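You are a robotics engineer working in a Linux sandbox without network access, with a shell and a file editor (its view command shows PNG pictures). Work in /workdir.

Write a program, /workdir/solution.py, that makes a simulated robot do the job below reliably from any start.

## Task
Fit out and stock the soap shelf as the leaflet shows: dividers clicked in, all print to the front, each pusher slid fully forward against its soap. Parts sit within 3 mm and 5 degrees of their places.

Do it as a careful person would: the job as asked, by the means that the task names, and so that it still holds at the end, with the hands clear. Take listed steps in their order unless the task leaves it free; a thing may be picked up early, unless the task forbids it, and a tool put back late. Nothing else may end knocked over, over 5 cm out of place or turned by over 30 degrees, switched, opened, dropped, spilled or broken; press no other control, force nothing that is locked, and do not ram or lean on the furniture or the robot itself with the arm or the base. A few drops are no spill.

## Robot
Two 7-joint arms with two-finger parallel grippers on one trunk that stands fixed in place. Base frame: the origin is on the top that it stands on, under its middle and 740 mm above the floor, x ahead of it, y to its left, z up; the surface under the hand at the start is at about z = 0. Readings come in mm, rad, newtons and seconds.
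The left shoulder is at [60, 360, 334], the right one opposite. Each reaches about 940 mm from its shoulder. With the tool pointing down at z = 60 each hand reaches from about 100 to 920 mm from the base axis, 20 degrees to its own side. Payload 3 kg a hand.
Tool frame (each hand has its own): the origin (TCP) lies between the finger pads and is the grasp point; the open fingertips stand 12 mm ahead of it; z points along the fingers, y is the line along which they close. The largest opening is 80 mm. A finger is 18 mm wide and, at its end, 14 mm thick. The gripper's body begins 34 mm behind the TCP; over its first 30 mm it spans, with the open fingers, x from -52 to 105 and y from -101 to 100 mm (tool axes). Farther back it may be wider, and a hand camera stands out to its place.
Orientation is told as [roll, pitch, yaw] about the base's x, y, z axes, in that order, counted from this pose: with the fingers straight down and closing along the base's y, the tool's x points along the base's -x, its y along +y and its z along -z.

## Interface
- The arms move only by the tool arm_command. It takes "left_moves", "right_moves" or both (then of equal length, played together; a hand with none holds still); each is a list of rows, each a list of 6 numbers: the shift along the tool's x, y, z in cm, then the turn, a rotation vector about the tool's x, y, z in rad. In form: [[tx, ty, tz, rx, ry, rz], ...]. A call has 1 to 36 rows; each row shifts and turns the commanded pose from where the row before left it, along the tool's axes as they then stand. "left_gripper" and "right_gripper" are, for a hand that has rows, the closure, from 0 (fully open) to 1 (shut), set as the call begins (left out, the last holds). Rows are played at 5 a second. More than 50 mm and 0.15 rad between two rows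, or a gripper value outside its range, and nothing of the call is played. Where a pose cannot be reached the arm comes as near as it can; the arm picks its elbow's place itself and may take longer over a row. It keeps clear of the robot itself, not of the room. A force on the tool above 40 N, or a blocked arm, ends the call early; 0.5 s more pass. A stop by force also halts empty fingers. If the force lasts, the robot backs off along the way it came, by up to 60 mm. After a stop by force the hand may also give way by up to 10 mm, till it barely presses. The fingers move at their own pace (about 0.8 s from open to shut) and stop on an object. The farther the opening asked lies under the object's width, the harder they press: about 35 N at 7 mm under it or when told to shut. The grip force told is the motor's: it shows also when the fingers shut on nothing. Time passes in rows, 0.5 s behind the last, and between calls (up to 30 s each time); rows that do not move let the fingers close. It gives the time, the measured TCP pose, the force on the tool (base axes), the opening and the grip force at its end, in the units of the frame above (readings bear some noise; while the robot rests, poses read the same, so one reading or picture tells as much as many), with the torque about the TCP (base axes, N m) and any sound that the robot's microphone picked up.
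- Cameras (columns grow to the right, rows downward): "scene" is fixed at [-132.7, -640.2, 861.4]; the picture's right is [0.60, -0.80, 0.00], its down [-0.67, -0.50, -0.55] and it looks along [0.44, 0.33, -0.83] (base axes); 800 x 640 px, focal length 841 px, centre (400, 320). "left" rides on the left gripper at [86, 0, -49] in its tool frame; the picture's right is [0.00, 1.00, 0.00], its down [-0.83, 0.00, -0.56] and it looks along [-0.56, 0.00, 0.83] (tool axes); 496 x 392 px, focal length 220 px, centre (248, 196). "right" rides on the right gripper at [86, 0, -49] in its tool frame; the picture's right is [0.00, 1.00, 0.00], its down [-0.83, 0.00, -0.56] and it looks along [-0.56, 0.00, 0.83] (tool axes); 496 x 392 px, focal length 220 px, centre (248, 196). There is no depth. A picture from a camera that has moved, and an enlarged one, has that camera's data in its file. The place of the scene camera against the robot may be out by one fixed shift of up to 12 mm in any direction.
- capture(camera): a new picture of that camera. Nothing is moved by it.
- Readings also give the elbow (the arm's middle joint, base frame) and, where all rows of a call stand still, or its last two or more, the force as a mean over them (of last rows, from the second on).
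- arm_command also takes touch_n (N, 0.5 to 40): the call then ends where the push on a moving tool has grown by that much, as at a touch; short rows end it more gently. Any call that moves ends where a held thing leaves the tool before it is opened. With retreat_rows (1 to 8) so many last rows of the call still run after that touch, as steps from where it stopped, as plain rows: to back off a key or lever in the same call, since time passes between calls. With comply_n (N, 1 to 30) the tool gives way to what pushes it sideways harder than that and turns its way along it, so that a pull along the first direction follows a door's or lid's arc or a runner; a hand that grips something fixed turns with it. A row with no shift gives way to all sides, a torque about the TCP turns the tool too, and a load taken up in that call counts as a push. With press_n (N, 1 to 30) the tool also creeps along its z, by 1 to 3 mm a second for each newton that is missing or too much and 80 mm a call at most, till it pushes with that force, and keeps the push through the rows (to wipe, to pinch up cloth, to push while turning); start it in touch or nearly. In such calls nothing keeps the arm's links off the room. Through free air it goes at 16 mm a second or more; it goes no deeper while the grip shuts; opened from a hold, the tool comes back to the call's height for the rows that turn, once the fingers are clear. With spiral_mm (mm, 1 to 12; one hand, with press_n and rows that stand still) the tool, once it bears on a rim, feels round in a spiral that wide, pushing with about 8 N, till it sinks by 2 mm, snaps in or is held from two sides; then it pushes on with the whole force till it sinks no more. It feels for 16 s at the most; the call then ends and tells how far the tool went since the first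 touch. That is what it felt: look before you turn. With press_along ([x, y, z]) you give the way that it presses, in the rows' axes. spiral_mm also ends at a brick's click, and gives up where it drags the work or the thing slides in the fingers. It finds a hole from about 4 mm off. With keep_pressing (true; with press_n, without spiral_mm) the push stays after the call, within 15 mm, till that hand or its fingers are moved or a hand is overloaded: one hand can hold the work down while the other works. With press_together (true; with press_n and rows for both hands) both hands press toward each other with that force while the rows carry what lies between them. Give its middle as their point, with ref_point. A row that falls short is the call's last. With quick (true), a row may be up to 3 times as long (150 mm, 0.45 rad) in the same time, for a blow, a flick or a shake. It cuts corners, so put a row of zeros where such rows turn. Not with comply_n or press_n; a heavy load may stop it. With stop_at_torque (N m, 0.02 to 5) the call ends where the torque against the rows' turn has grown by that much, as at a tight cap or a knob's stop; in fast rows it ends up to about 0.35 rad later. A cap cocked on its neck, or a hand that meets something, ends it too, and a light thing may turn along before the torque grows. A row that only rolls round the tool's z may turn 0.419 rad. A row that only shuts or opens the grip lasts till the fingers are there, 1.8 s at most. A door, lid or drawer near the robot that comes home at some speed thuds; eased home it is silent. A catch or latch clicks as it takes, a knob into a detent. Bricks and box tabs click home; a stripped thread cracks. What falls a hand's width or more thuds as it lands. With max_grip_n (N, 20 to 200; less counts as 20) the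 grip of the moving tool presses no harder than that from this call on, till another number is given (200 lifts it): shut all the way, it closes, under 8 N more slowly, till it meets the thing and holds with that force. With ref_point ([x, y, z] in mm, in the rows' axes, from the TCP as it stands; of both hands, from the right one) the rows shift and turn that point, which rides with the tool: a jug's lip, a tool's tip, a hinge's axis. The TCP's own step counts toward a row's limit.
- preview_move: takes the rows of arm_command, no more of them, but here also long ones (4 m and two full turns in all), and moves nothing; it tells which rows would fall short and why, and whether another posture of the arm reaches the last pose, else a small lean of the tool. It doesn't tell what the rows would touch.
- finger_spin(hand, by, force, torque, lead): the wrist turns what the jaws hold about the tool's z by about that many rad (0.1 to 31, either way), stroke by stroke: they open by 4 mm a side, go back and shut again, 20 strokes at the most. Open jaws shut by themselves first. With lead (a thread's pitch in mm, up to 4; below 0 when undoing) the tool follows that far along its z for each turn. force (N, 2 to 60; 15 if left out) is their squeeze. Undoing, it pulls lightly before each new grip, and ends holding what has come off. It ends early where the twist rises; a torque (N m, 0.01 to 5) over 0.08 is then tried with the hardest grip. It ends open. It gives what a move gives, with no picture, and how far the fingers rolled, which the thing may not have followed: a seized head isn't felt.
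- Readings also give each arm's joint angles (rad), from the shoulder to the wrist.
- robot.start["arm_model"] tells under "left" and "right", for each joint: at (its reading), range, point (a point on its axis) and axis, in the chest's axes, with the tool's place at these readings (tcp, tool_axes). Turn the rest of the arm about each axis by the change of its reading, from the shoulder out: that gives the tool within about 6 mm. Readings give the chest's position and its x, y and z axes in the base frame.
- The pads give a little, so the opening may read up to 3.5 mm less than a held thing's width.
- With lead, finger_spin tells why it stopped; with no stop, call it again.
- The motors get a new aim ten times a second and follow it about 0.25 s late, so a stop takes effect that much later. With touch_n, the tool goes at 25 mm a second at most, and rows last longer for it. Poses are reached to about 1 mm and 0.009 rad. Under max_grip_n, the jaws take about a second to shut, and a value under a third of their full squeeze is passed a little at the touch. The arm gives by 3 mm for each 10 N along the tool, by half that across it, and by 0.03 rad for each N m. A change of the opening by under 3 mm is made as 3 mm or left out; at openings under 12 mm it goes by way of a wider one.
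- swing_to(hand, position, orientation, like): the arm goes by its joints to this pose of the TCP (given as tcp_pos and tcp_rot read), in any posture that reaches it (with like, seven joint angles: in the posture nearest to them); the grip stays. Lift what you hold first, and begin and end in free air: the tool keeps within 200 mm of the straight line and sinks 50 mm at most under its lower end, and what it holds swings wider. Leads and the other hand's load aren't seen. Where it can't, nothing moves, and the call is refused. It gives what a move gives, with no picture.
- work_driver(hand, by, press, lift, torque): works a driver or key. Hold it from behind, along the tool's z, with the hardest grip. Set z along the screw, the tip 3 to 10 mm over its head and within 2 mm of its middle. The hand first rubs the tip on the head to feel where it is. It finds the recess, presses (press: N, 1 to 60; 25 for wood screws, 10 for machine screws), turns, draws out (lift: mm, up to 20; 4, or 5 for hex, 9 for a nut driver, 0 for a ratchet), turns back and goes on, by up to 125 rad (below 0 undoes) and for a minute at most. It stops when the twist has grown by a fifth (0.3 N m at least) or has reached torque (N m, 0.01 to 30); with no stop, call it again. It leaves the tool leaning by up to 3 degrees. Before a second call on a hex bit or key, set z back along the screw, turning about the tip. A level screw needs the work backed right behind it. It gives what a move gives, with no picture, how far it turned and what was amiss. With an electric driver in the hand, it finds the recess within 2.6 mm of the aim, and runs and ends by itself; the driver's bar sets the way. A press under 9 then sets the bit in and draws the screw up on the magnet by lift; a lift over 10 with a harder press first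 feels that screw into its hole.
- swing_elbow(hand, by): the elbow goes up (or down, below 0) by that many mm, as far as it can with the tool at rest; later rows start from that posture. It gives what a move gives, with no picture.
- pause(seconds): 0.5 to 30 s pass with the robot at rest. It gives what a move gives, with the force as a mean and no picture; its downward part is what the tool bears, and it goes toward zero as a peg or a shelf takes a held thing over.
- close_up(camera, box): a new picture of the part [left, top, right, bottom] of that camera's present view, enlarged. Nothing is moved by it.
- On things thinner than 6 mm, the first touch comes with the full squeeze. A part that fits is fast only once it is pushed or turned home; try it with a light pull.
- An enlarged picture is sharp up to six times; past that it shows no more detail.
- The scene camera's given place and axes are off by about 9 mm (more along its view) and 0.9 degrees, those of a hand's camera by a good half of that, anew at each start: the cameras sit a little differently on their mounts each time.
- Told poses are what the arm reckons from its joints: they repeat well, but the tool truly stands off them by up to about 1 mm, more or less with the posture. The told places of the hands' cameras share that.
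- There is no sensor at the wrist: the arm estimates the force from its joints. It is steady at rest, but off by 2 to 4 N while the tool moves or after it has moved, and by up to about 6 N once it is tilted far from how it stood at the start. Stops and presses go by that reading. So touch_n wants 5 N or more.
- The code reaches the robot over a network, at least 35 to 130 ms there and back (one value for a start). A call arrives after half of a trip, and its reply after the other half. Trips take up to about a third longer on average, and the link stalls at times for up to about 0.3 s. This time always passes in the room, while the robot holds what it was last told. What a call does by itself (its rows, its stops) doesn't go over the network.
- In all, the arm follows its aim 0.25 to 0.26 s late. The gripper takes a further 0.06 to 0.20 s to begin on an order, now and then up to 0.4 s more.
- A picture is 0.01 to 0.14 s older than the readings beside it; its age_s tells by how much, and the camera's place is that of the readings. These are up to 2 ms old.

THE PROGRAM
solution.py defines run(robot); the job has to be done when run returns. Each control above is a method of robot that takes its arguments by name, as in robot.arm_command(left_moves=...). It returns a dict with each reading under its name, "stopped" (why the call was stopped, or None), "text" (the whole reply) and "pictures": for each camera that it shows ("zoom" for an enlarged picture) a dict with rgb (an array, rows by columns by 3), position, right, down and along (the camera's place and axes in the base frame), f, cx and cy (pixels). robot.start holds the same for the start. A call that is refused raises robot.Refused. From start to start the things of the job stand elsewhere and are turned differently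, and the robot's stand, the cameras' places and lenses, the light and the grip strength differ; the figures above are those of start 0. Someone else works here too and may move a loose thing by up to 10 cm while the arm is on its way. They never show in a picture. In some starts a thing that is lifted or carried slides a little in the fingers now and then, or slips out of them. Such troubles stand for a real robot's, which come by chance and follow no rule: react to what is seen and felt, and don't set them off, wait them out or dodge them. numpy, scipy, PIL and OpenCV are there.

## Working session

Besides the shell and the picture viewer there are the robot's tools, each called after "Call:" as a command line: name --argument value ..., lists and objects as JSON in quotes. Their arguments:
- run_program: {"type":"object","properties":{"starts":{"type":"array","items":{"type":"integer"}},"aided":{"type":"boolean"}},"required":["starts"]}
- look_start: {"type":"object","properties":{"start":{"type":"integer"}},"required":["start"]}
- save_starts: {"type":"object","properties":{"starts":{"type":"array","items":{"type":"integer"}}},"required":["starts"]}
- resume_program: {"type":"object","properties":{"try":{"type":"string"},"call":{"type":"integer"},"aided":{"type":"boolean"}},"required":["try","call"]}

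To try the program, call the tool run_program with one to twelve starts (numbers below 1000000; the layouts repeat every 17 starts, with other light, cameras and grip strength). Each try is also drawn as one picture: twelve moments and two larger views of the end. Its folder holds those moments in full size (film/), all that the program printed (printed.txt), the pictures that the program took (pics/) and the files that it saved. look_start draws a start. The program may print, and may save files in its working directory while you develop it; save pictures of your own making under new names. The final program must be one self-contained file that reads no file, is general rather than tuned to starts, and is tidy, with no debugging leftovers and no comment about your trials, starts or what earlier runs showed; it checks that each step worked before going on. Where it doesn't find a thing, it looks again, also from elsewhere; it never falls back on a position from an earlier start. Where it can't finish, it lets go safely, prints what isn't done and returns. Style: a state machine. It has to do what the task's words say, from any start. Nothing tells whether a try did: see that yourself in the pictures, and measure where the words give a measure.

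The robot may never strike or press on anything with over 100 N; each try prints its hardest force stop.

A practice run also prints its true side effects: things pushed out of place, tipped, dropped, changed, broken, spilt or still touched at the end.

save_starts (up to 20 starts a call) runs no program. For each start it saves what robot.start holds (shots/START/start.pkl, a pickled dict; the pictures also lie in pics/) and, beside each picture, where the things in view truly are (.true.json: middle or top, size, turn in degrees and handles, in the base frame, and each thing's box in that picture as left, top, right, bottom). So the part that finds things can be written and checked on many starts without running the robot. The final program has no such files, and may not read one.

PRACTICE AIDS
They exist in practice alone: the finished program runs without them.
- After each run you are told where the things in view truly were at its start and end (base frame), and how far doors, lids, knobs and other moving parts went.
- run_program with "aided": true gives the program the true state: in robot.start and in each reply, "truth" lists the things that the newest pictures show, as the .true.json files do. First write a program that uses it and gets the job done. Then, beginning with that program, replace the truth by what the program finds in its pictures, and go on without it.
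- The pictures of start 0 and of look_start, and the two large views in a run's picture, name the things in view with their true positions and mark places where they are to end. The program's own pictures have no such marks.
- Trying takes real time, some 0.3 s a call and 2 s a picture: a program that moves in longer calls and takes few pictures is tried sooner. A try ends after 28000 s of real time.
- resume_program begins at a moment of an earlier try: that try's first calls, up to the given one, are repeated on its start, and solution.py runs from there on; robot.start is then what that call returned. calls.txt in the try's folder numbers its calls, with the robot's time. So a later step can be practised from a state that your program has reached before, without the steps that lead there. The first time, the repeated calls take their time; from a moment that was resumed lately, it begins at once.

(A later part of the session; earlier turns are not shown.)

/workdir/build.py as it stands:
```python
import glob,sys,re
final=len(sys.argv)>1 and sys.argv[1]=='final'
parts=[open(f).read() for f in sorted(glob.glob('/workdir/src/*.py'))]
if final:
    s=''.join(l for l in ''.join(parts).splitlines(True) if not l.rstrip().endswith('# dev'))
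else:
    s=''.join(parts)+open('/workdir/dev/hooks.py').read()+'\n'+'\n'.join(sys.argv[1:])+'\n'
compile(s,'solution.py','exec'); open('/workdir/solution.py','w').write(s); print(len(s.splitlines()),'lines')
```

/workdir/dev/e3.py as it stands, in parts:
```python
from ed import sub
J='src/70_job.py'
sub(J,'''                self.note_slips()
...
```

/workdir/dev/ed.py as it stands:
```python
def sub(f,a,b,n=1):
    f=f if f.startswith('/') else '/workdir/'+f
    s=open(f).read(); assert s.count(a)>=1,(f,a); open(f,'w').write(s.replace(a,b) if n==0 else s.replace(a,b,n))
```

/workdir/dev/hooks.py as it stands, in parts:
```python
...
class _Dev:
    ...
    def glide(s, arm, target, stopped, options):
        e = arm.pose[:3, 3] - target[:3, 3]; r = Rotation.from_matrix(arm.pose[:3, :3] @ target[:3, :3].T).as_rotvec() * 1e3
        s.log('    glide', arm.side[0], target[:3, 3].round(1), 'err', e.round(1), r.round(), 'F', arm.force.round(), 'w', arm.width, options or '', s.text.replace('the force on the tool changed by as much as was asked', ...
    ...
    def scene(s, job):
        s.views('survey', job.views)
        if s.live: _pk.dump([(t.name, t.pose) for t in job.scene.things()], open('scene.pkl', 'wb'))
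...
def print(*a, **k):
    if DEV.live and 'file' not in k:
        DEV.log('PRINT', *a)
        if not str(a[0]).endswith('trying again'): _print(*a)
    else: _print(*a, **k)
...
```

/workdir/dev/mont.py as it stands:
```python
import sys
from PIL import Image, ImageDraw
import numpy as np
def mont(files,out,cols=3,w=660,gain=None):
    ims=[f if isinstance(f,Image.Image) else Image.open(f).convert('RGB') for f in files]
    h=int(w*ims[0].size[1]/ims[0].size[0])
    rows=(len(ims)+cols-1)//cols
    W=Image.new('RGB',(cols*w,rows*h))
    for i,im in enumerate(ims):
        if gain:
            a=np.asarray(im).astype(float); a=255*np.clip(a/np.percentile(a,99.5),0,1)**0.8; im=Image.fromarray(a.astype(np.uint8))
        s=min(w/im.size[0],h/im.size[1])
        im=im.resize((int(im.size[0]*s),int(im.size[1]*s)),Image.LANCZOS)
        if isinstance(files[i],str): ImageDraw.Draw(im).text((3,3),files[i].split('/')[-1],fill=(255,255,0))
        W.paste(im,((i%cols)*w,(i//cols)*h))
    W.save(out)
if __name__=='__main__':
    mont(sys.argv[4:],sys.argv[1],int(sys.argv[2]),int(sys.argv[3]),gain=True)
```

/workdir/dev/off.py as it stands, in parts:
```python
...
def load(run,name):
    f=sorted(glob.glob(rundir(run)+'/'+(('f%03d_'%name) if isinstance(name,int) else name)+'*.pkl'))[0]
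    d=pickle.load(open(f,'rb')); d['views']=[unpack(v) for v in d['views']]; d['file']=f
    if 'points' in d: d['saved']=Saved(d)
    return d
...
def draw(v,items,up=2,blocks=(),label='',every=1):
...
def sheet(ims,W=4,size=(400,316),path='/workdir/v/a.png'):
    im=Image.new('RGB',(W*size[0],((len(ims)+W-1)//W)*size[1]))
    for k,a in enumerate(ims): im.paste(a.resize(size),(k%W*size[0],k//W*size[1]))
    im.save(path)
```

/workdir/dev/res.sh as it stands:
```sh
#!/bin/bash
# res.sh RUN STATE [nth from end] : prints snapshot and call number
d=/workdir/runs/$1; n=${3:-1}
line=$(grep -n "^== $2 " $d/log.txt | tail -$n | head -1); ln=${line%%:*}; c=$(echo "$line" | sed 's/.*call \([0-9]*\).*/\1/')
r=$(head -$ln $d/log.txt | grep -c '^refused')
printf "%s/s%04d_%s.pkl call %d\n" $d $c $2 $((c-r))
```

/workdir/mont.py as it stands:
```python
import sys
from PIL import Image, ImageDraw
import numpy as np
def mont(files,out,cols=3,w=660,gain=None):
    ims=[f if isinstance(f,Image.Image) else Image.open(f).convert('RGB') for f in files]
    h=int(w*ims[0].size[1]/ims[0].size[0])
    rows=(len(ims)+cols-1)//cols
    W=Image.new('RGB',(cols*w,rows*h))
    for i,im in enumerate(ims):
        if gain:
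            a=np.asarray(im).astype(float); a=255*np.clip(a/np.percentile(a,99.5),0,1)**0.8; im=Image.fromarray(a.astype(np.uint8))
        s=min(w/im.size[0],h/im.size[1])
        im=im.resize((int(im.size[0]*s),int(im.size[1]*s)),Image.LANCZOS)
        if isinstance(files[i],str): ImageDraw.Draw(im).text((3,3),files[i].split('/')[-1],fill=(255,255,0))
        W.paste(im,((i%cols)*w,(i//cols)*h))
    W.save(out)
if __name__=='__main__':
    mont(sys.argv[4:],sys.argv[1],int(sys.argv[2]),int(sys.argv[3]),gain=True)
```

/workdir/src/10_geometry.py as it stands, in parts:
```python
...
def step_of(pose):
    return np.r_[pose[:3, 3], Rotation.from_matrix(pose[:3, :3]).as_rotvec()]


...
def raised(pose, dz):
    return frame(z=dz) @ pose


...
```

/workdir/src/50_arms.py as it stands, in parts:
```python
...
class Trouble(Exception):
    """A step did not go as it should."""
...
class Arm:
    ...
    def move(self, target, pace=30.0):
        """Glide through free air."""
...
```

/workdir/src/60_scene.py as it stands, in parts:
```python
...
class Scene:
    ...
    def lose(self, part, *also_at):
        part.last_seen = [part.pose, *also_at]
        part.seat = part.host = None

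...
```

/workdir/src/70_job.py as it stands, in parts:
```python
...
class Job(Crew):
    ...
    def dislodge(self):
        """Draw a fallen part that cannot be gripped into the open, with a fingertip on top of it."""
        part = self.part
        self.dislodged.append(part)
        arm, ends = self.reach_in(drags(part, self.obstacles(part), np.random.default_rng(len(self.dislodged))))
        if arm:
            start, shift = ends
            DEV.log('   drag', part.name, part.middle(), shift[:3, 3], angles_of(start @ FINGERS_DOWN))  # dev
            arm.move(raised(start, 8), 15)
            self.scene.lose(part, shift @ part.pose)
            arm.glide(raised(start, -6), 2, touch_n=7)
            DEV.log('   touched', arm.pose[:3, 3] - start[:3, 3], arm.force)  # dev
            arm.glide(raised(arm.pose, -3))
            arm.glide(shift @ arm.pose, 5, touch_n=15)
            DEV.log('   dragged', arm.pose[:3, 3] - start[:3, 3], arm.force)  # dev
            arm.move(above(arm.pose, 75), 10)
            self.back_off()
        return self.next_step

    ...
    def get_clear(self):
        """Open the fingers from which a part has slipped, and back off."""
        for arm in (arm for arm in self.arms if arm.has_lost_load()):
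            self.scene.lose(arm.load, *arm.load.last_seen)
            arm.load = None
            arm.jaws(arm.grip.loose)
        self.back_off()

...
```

View /workdir/v/a.png

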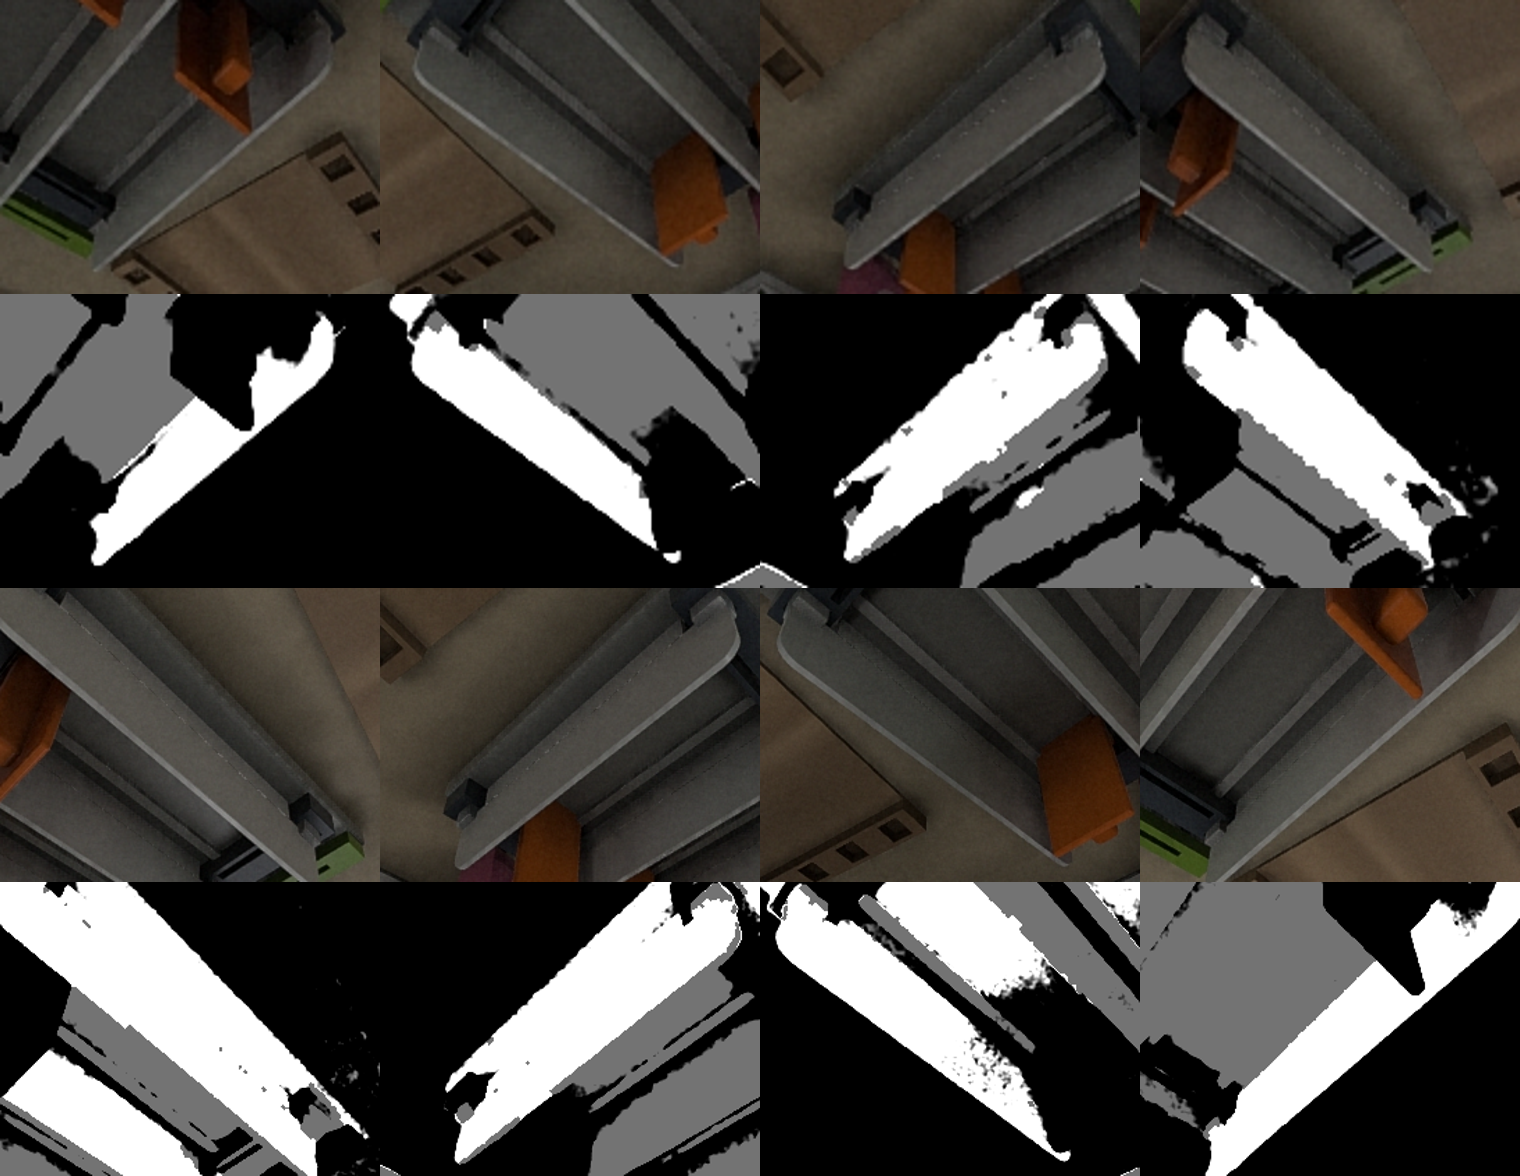

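```bash
cd /workdir/dev; python3 - <<'EOF'
from ed import sub
sub('src/70_job.py', "            self.scene.lose(arm.load, *arm.load.last_seen)\n", "            self.scene.lose(arm.load, self.scene.shelf.pose @ self.place.seat, *arm.load.last_seen)\n")
sub('src/70_job.py', '''            arm.move(raised(start, 8), 15)
            self.scene.lose(part, shift @ part.pose)
            arm.glide(raised(start, -6), 2, touch_n=7)
''', '''            self.scene.lose(part, shift @ part.pose)
            if arm.glide(raised(start, 8), 5, touch_n=7):
                raise Trouble(f'the fingers met something over the {part.name}')
            arm.glide(raised(start, -6), 2, touch_n=7)
''')
EOF
cd /workdir; dev/res.sh 057_start422 recover 8; ls runs/057_start422/s019*; python3 build.py "DEV.opts=dict(resume='/workdir/runs/057_start422/s0193_recover.pkl')"
n=$(grep -a -n "TROUBLE the shelf is not" runs/057_start421/log.txt | head -1 | cut -d: -f1); tail -n +$((n-5)) runs/057_start421/log.txt | grep -a -v "swing\|review\|paint\|glide" | cut -c1-150 | head -120
```

```text
/workdir/runs/057_start422/s0193_recover.pkl call 193
runs/057_start422/s0193_recover.pkl
runs/057_start422/s0197_next_step.pkl
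runs/057_start422/s0197_search.pkl
2919 lines
   fit 129 held sign sup 0.60 n 864 d [-1.02 -1.62  2.27] [-17.5  12.9 -17.5]
   fit 130 wide sign sup 0.82 n 864 d [-1.45 -0.94  4.59] [-31.6  11.   -8.8]
   SLID
   fit 131 shelf sup 0.54 n 374 d [0.98 0.3  0.2 ] [-0.1  0.1 -3.1]
TROUBLE the shelf is not where it was
PRINT the shelf is not where it was; trying again
== recover  call 852 t=1297 real=985
   fit 132 shelf sup 0.84 n 1346 d [ 0.6  -4.04 -0.31] [ 0.   0.  18.1]
== hold  call 877 t=1339 real=1015
== carry  call 878 t=1339 real=1016
== insert  call 884 t=1352 real=1024
   fit 142 shelf sup 0.89 n 567 d [-0.04  5.27  1.04] [  3.2   0.8 -36. ]
   TRUE sign d [ 2.1  3.2 -4.6] tilt 2 believed 0.1 OFF
   fit 143 held sign sup 0.86 n 777 d [ 0.32  0.96 -3.42] [4.4 1.1 1.6]
   fit 144 shelf sup 0.94 n 214 d [0.16 0.6  0.17] [0.4 0.3 3. ]
   touched sign (0, 0) [ 0.68 -0.23 15.47] 15.0
   complied [ 1.   -0.13 15.47]
   touched sign (0, 1.6) [ 2.36  0.27 20.07] 15.0
   complied [ 1.03  1.35 19.8 ]
   touched sign (0, -1.6) [ 1.01 -1.48 15.57] 15.0
   complied [ 2.01 -1.51 15.57]
   touched sign (1.1, 0) [ 1.36 -0.74 15.38] 15.0
   complied [ 2.12 -0.91 15.28]
   touched sign (-1.1, 0) [-1.7  -0.09 14.37] 15.0
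   complied [-1.   -0.15 14.27]
   touched sign (2.2, 0) [ 1.49 -0.91 15.28] 15.0
   complied [ 2.1  -1.13 15.19]
   touched sign (-2.2, 0) [-1.8  -0.86 13.97] 15.0
   complied [-1.2  -1.05 14.07]
   touched sign (0, 3.4) [ 0.62  2.44 19.87] 15.0
   complied [ 1.03  2.67 19.87]
   touched sign (0, -3.4) [-0.97 -4.03 13.79] 15.0
   complied [-0.75 -4.28 13.59]
   touched sign (3.4, 0) [ 4.6  -0.22 19.57] 15.0
   complied [ 4.69 -0.61 19.37]
   touched sign (-3.4, 0) [-3.29 -0.84 18.97] 15.0
   complied [-5.11 -0.17 18.81]
TROUBLE the sign did not go in
PRINT the sign did not go in; trying again
== recover  call 973 t=1484 real=1125
   fit 145 shelf sup 0.86 n 1377 d [ 0.28 -5.04 -0.21] [ 0.  -0.  33.9]
== hold  call 998 t=1524 real=1155
== carry  call 999 t=1524 real=1157
== insert  call 1005 t=1537 real=1163
   fit 155 shelf sup 0.91 n 652 d [-0.6   5.29  1.05] [  3.    0.8 -35. ]
   TRUE sign d [ 1.6  4.6 -0.6] tilt 4 believed 0.2 OFF
   fit 156 held sign sup 0.80 n 807 d [0.27 0.29 0.09] [27.4  1.5  1.5]
   fit 157 wide sign sup 0.88 n 807 d [ 0.25 -0.    0.04] [34.5  0.6  1. ]
   fit 158 shelf sup 0.65 n 194 d [ 0.61 -0.7  -0.31] [0.2 0.3 2.3]
   touched sign (0, 0) [-0.64 -0.12 14.33] 15.0
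   complied [-1.53  0.61 14.14]
   touched sign (0, 1.6) [-0.92  0.45 14.53] 15.0
   complied [-0.52  0.36 14.43]
   touched sign (0, -1.6) [ 0.82 -3.07 15.13] 15.0
   complied [ 0.93 -3.17 15.13]
   touched sign (1.1, 0) [ 1.49  0.34 15.53] 15.0
   complied [ 1.09 -0.09 15.35]
   touched sign (-1.1, 0) [-1.06  0.4  14.23] 15.0
   complied [-2.03  0.52 13.94]
   touched sign (2.2, 0) [ 1.69 -0.57 15.34] 15.0
   complied [ 2.39 -0.76 15.34]
   touched sign (-2.2, 0) [-1.96 -1.33 14.13] 15.0
   complied [-2.11 -0.25 13.94]
   touched sign (0, 3.4) [ 1.16  2.41 20.13] 15.0
   complied [ 1.86  2.63 20.04]
   touched sign (0, -3.4) [ 1.47 -4.18 15.43] 15.0
   complied [ 1.67 -4.33 15.33]
   touched sign (3.4, 0) [ 3.4  -0.04 15.33] 15.0
   complied [ 3.06 -0.4  15.44]
   touched sign (-3.4, 0) [-1.99  0.27 13.73] 15.0
   complied [-1.18  0.2  13.74]
TROUBLE the sign did not go in
PRINT the sign did not go in; trying again
== recover  call 1094 t=1670 real=1277
   fit 159 shelf sup 0.80 n 1367 d [ 0.44 -5.13 -0.15] [ 0.  -0.  35.3]
== hold  call 1119 t=1710 real=1311
  onward [('right', 'z/X o21 l0 a0', 0, 0), ('left', 'Z/x o21 l0 a0', 0, 113)]
== hand_over  call 1120 t=1710 real=1314
   meetings 80 [11.7, 8.1, 9.7, 10.2, 12.5, 7.2, 10.3, 7.4, 12.0, 7.1, 8.5, 6.8]
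   fit 169 offered sign sup 0.87 n 551 d [ 4.81  7.59 -1.49] [  2.7   6.9 -27.6]
   fit 170 offered sign sup 0.82 n 488 d [ 0.05 -0.64  0.16] [-0.5  3.7 -4.3]
   closed 3.1 [-0.7 -1.6  3.9] [-0.01 -0.67 -0.27  0.01 -0.    0.01]
== hold  call 1143 t=1755 real=1348
  onward [('left', 'Z/x o21 l0 a0', 0, 113)]
== hand_over  call 1144 t=1755 real=1349
   meetings 78 [12.4, 10.1, 7.7, 8.6, 8.7, 13.1, 7.8, 8.4, 9.4, 11.6, 8.5, 7.1]
   fit 171 offered sign sup 0.86 n 453 d [-2.9   3.09  1.4 ] [-18.7  14.1 -11.9]
   fit 172 offered sign sup 0.84 n 461 d [-0.03  0.18  0.95] [13.   0.6  1.3]
   closed 3.1 [-0.7  0.4  1.7] [-1.14  0.19  0.39  0.01  0.   -0.  ]
== hold  call 1163 t=1790 real=1377
== carry  call 1164 t=1790 real=1378
== insert  call 1170 t=1799 real=1384
   fit 173 shelf sup 0.68 n 176 d [ 0.19 -0.61  0.17] [  0.1  -0.  -31.6]
   TRUE sign d [-0.7 -3.4 -0.7] tilt 2 believed 0.2 OFF
   fit 174 held sign sup 0.73 n 877 d [ 0.94 -1.41 -1.17] [  0.4 -14.   -6.5]
   fit 175 wide sign sup 0.78 n 877 d [ 0.9  -4.52 -0.97] [ 25.5 -13.3  -5.8]
   fit 176 shelf sup 0.52 n 312 d [-0.35  0.11  0.08] [ 0.1 -0.1  0.2]
   touched sign (0, 0) [ 0.7   0.05 13.91] 15.0
   complied [ 0.94  0.23 14.2 ]
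   touched sign (0, 1.6) [ 0.55  1.01 13.22] 15.0
   complied [1.95 2.45 6.61]
   seated [ 2.59  2.29 -0.09] 
== release  call 1194 t=1835 real=1412
== next_step  call 1198 t=1841 real=1415
== inspect  call 1198 t=1841 real=1415
   fit 178 shelf sup 0.77 n 1734 d [ 0.52  3.41 -1.  ] [  0.    0.  -23.4]
== gauge  call 1218 t=1871 real=1430
   fit 192 shelf sup 0.83 n 222 d [-0.36  0.78 -0.07] [-0.1  0.   1.9]
   fit 193 lean sign sup 0.83 n 421 d [-0.01  0.08  0.04] [-0.1  2.  12.9]
   LEAN sign 1.0 mm true 0
   fit 194 shelf sup 0.86 n 454 d [-0.3  -0.78 -0.98] [ 0.5 -0.8  0.5]
   fit 195 lean ocean ticket sup 1.00 n 126 d [ 0.12 -1.28 -0.05] [ 0.2  8.8 -1.2]
   LEAN ocean ticket 0.5 mm true 0
   fit 196 lean rose ticket sup 0.88 n 196 d [-0.28  1.18  0.32] [ 0.   4.7 -0.7]
   LEAN rose ticket -0.0 mm true 0
   fit 197 lean lemon ticket sup 0.94 n 191 d [-0.13  0.86 -0.05] [ -0.5   6.1 -15. ]
   LEAN lemon ticket -0.2 mm true 0
== straighten  call 1228 t=1881 real=1436
== finish  call 1228 t=1881 real=1436
== report  call 1232 t=1890 real=1439
```

Call:
resume_program --try "057_start422" --call 193 --aided true

```text
start 422: the program ran to its end; ended at 1756 s after 905 calls; force stops 0; side effects: none; picture: runs/058_start422/film.png
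truly, at the start (base frame, mm): front stop middle [371.0, -340.0, 27.0], turned -77.0 degrees; rose soap ticket middle [294.0, -358.0, 21.0], turned -77.0 degrees; rose soap box middle [244.0, 427.0, 44.0], turned -52.0 degrees; rose soap box middle [490.0, 16.0, 44.0], turned -100.0 degrees; front stop middle [410.0, -330.0, 27.0], turned -77.0 degrees; lemon soap ticket middle [333.0, -349.0, 21.0], turned -77.0 degrees; lemon soap box middle [167.0, 95.0, 44.0], turned 59.0 degrees; lemon soap box middle [286.0, 299.0, 44.0], turned 119.0 degrees; front stop middle [449.0, -321.0, 27.0], turned -77.0 degrees; ocean soap ticket middle [255.0, -368.0, 21.0], turned -77.0 degrees; ocean soap box middle [435.0, 418.0, 44.0], turned 18.0 degrees; offer sign middle [361.0, 280.0, 82.0], turned -90.0 degrees; divider middle [305.0, -120.0, 30.0], turned -99.0 degrees; divider middle [299.0, -156.0, 30.0], turned -99.0 degrees; divider middle [293.0, -191.0, 30.0], turned -99.0 degrees; divider middle [287.0, -227.0, 30.0], turned -99.0 degrees
truly, at the end (base frame, mm): front stop middle [273.0, 50.0, 35.0], turned -90.0 degrees; rose soap ticket middle [233.0, 117.0, 29.0], turned -90.0 degrees; rose soap box middle [325.0, 116.0, 60.0], turned -90.0 degrees; rose soap box middle [293.0, 115.0, 60.0], turned -90.0 degrees; front stop middle [271.0, 117.0, 35.0], turned -90.0 degrees; lemon soap ticket middle [234.0, 50.0, 29.0], turned -90.0 degrees; lemon soap box middle [293.0, 50.0, 60.0], turned -90.0 degrees; lemon soap box middle [325.0, 49.0, 60.0], turned -90.0 degrees; front stop middle [272.0, -16.0, 35.0], turned -91.0 degrees; ocean soap ticket middle [234.0, -16.0, 29.0], turned -90.0 degrees; ocean soap box middle [325.0, -16.0, 60.0], turned -90.0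 degrees; ocean soap box middle [293.0, -15.0, 60.0], turned -90.0 degrees; offer sign middle [433.0, 50.0, 90.0], turned -90.0 degrees; divider middle [349.0, 149.0, 38.0], turned -90.0 degrees; divider middle [350.0, -49.0, 38.0], turned -90.0 degrees; divider middle [349.0, 17.0, 38.0], turned -90.0 degrees
The shelf is fitted out and stocked.
```

```bash
cd /workdir; n=$(grep -a -n "TROUBLE the shelf is not" runs/057_start421/log.txt | head -1 | cut -d: -f1); tail -n +$((n-32)) runs/057_start421/log.txt | head -34 | cut -c1-170; grep -a "calibrated" runs/057_start421/log.txt; grep -a " shelf sup" runs/057_start421/log.txt | tail -22 | head -12 | cut -c1-100; cd dev; cat > t125.py <<'EOF'
from off import *
run=sys.argv[1]; ims=[]
for n in map(int,sys.argv[2:]):
    d=load(run,n)
    print(n,d['file'][-30:],d.keys() if not ims else '', step_of(d['pose']).round(3))
    for v in d['views']: ims.append(draw(v,[(d['saved'],d['pose'])],2,d.get('blocks',()),str(n)))
sheet(ims,3,(600,474))
EOF
python3 t125.py 057_start421 128 129 131 142 143 144 155 156 158
```

```text
    glide l [234.1  51.7  63.8] err [0.1 0.2 1. ] [ 5.  3. -1.] F [ 2. -2.  2.] w 51.0 {'touch_n': 10} 
    glide l [234.2  51.9  57.3] err [ 0.3 -0.5  1. ] [-0. -0. -4.] F [ 2. -0.  1.] w 51.0 {'touch_n': 7} stopped in row 5 (left hand): TOUCH
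   touched lemon ticket (0, 3.4) [0.23 3.34 6.98] 11.0
   seated [0.23 3.34 6.98] stopped in row 5 (left hand): the force 
== release  call 821 t=1255 real=958
    glide l [234.6  51.5  89.6] err [-0.1  0.3 -0.5] [0. 0. 0.] F [ 1. -1.  1.] w 59.0  
    glide l [234.6  51.6 162.6] err [ 0.5 -0.1  0.4] [0. 0. 0.] F [ 2. -1.  2.] w 59.0  
   fit 125 review lemon ticket sup 0.86 n 166 d [0.74 2.47 0.29] [-20.8 -36.8 -26.9]
   paint 0.88
== next_step  call 825 t=1260 real=960
== choose  call 825 t=1260 real=960
  plan sign [584. 291.] sign cost 0.0 [('left', 'Z/X o21 l0 a0', 0, 121), ('left', 'Z/X o21 l0 a0', 0, 113)]
== approach  call 825 t=1260 real=961
   fit 126 stand sup 0.82 n 216 d [-1.02  3.87  0.64] [ -0.   -0.  -27.4]
== grasp  call 830 t=1268 real=964
    glide l [582.1 294.6 185. ] err [-0.2  0.2 -1. ] [ 3. -3.  5.] F [ 2. -1.  4.] w 16.8  
   fit 127 stand sup 0.86 n 211 d [-0.31 -0.35  0.29] [-0.   0.   0.4]
    glide l [581.9 294.2 176. ] err [-0.  -0.1  0.3] [-1.  5. -4.] F [ 1. -1.  3.] w 16.8  
    glide l [581.9 294.2 150. ] err [-0.1 -0.3 -0.1] [ 4. -3.  5.] F [ 2. -2.  2.] w 16.8 {'touch_n': 7} 
   closed 3.1 [ 1.4 -1.6  2.1] [-0.26 -0.19  0.1  -0.    0.   -0.01]
    glide l [581.7 293.9 179.9] err [-0.1 -0.1 -0.2] [0. 0. 0.] F [ 1. -2.  1.] w 3.1  
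    glide l [581.6 293.9 270.9] err [-0.1  0.5  0.1] [0. 0. 0.] F [ 2. -1.  2.] w 3.1  
== hold  call 837 t=1279 real=970
== carry  call 838 t=1279 real=970
== insert  call 840 t=1281 real=972
   fit 128 shelf sup 0.95 n 596 d [-0.77  2.12  1.25] [  2.4   0.  -24.5]
   TRUE sign d [-0.4  0.3 -0.5] tilt 0 believed 0.1 
   fit 129 held sign sup 0.60 n 864 d [-1.02 -1.62  2.27] [-17.5  12.9 -17.5]
   fit 130 wide sign sup 0.82 n 864 d [-1.45 -0.94  4.59] [-31.6  11.   -8.8]
   SLID
    glide l [433.   51.  179.6] err [-0.8 -0.2  0.2] [ 0.  0. -6.] F [ 0. -1.  2.] w 3.1 {'touch_n': 9} 
   fit 131 shelf sup 0.54 n 374 d [0.98 0.3  0.2 ] [-0.1  0.1 -3.1]
TROUBLE the shelf is not where it was
PRINT the shelf is not where it was; trying again
calibrated [-1.16  5.32  2.65 -3.08 -3.34 -5.87] [350.32  50.08  -0.15   0.     0.    -0.01]
calibrated [-0.34  3.71  9.86 -3.16  8.26 -2.5 ] [349.34  49.35  -0.3    0.     0.     0.02]
   fit 103 shelf sup 0.82 n 233 d [-0.38 -0.84 -0.43] [0.  0.1 2.8]
   fit 104 shelf sup 0.96 n 438 d [-1.34 -0.47  0.72] [-2.5  2.2  0.1]
   fit 105 shelf sup 0.91 n 170 d [-0.66 -0.08 -0.98] [-0.1  0.9  6.1]
   fit 106 shelf sup 0.98 n 165 d [-1.28 -0.1  -1.97] [0.1 1.1 0.5]
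   fit 107 shelf sup 0.94 n 199 d [-1.44  0.14 -1.13] [-0.3  0.6  2.8]
   fit 111 shelf sup 0.98 n 413 d [ 1.98  1.68 -0.03] [-0.8  0.5 -3.3]
   fit 117 shelf sup 0.88 n 365 d [-0.67  1.53 -0.72] [ 0.1 -0.8  1.7]
   fit 123 shelf sup 0.96 n 245 d [ 0.37 -0.09 -0.31] [ -0.2  -0.2 -29.2]
   fit 128 shelf sup 0.95 n 596 d [-0.77  2.12  1.25] [  2.4   0.  -24.5]
   fit 131 shelf sup 0.54 n 374 d [0.98 0.3  0.2 ] [-0.1  0.1 -3.1]
   fit 132 shelf sup 0.84 n 1346 d [ 0.6  -4.04 -0.31] [ 0.   0.  18.1]
   fit 142 shelf sup 0.89 n 567 d [-0.04  5.27  1.04] [  3.2   0.8 -36. ]
128 ns/057_start421/f128_shelf.pkl dict_keys(['views', 'shape', 'guess', 'pose', 'spread', 'blocks', 'pivot', 'points', 'ways', 'own', 'file', 'saved']) [348.53  51.91   1.25   0.     0.    -0.01]
129 57_start421/f129_held_sign.pkl  [429.53  46.65 127.3   -0.02   0.01  -0.01]
131 ns/057_start421/f131_shelf.pkl  [350.06  50.73   0.2   -0.     0.    -0.  ]
142 ns/057_start421/f142_shelf.pkl  [349.55  51.66   1.04   0.     0.    -0.02]
143 57_start421/f143_held_sign.pkl  [432.    50.18 121.72   0.     0.     0.02]
144 ns/057_start421/f144_shelf.pkl  [349.71  52.25   0.17   0.     0.    -0.01]
155 ns/057_start421/f155_shelf.pkl  [349.1   52.07   1.05   0.     0.    -0.02]
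156 57_start421/f156_held_sign.pkl  [432.46  53.84 125.28   0.03   0.     0.02]
158 ns/057_start421/f158_shelf.pkl  [349.7   51.37  -0.31   0.     0.    -0.01]
```

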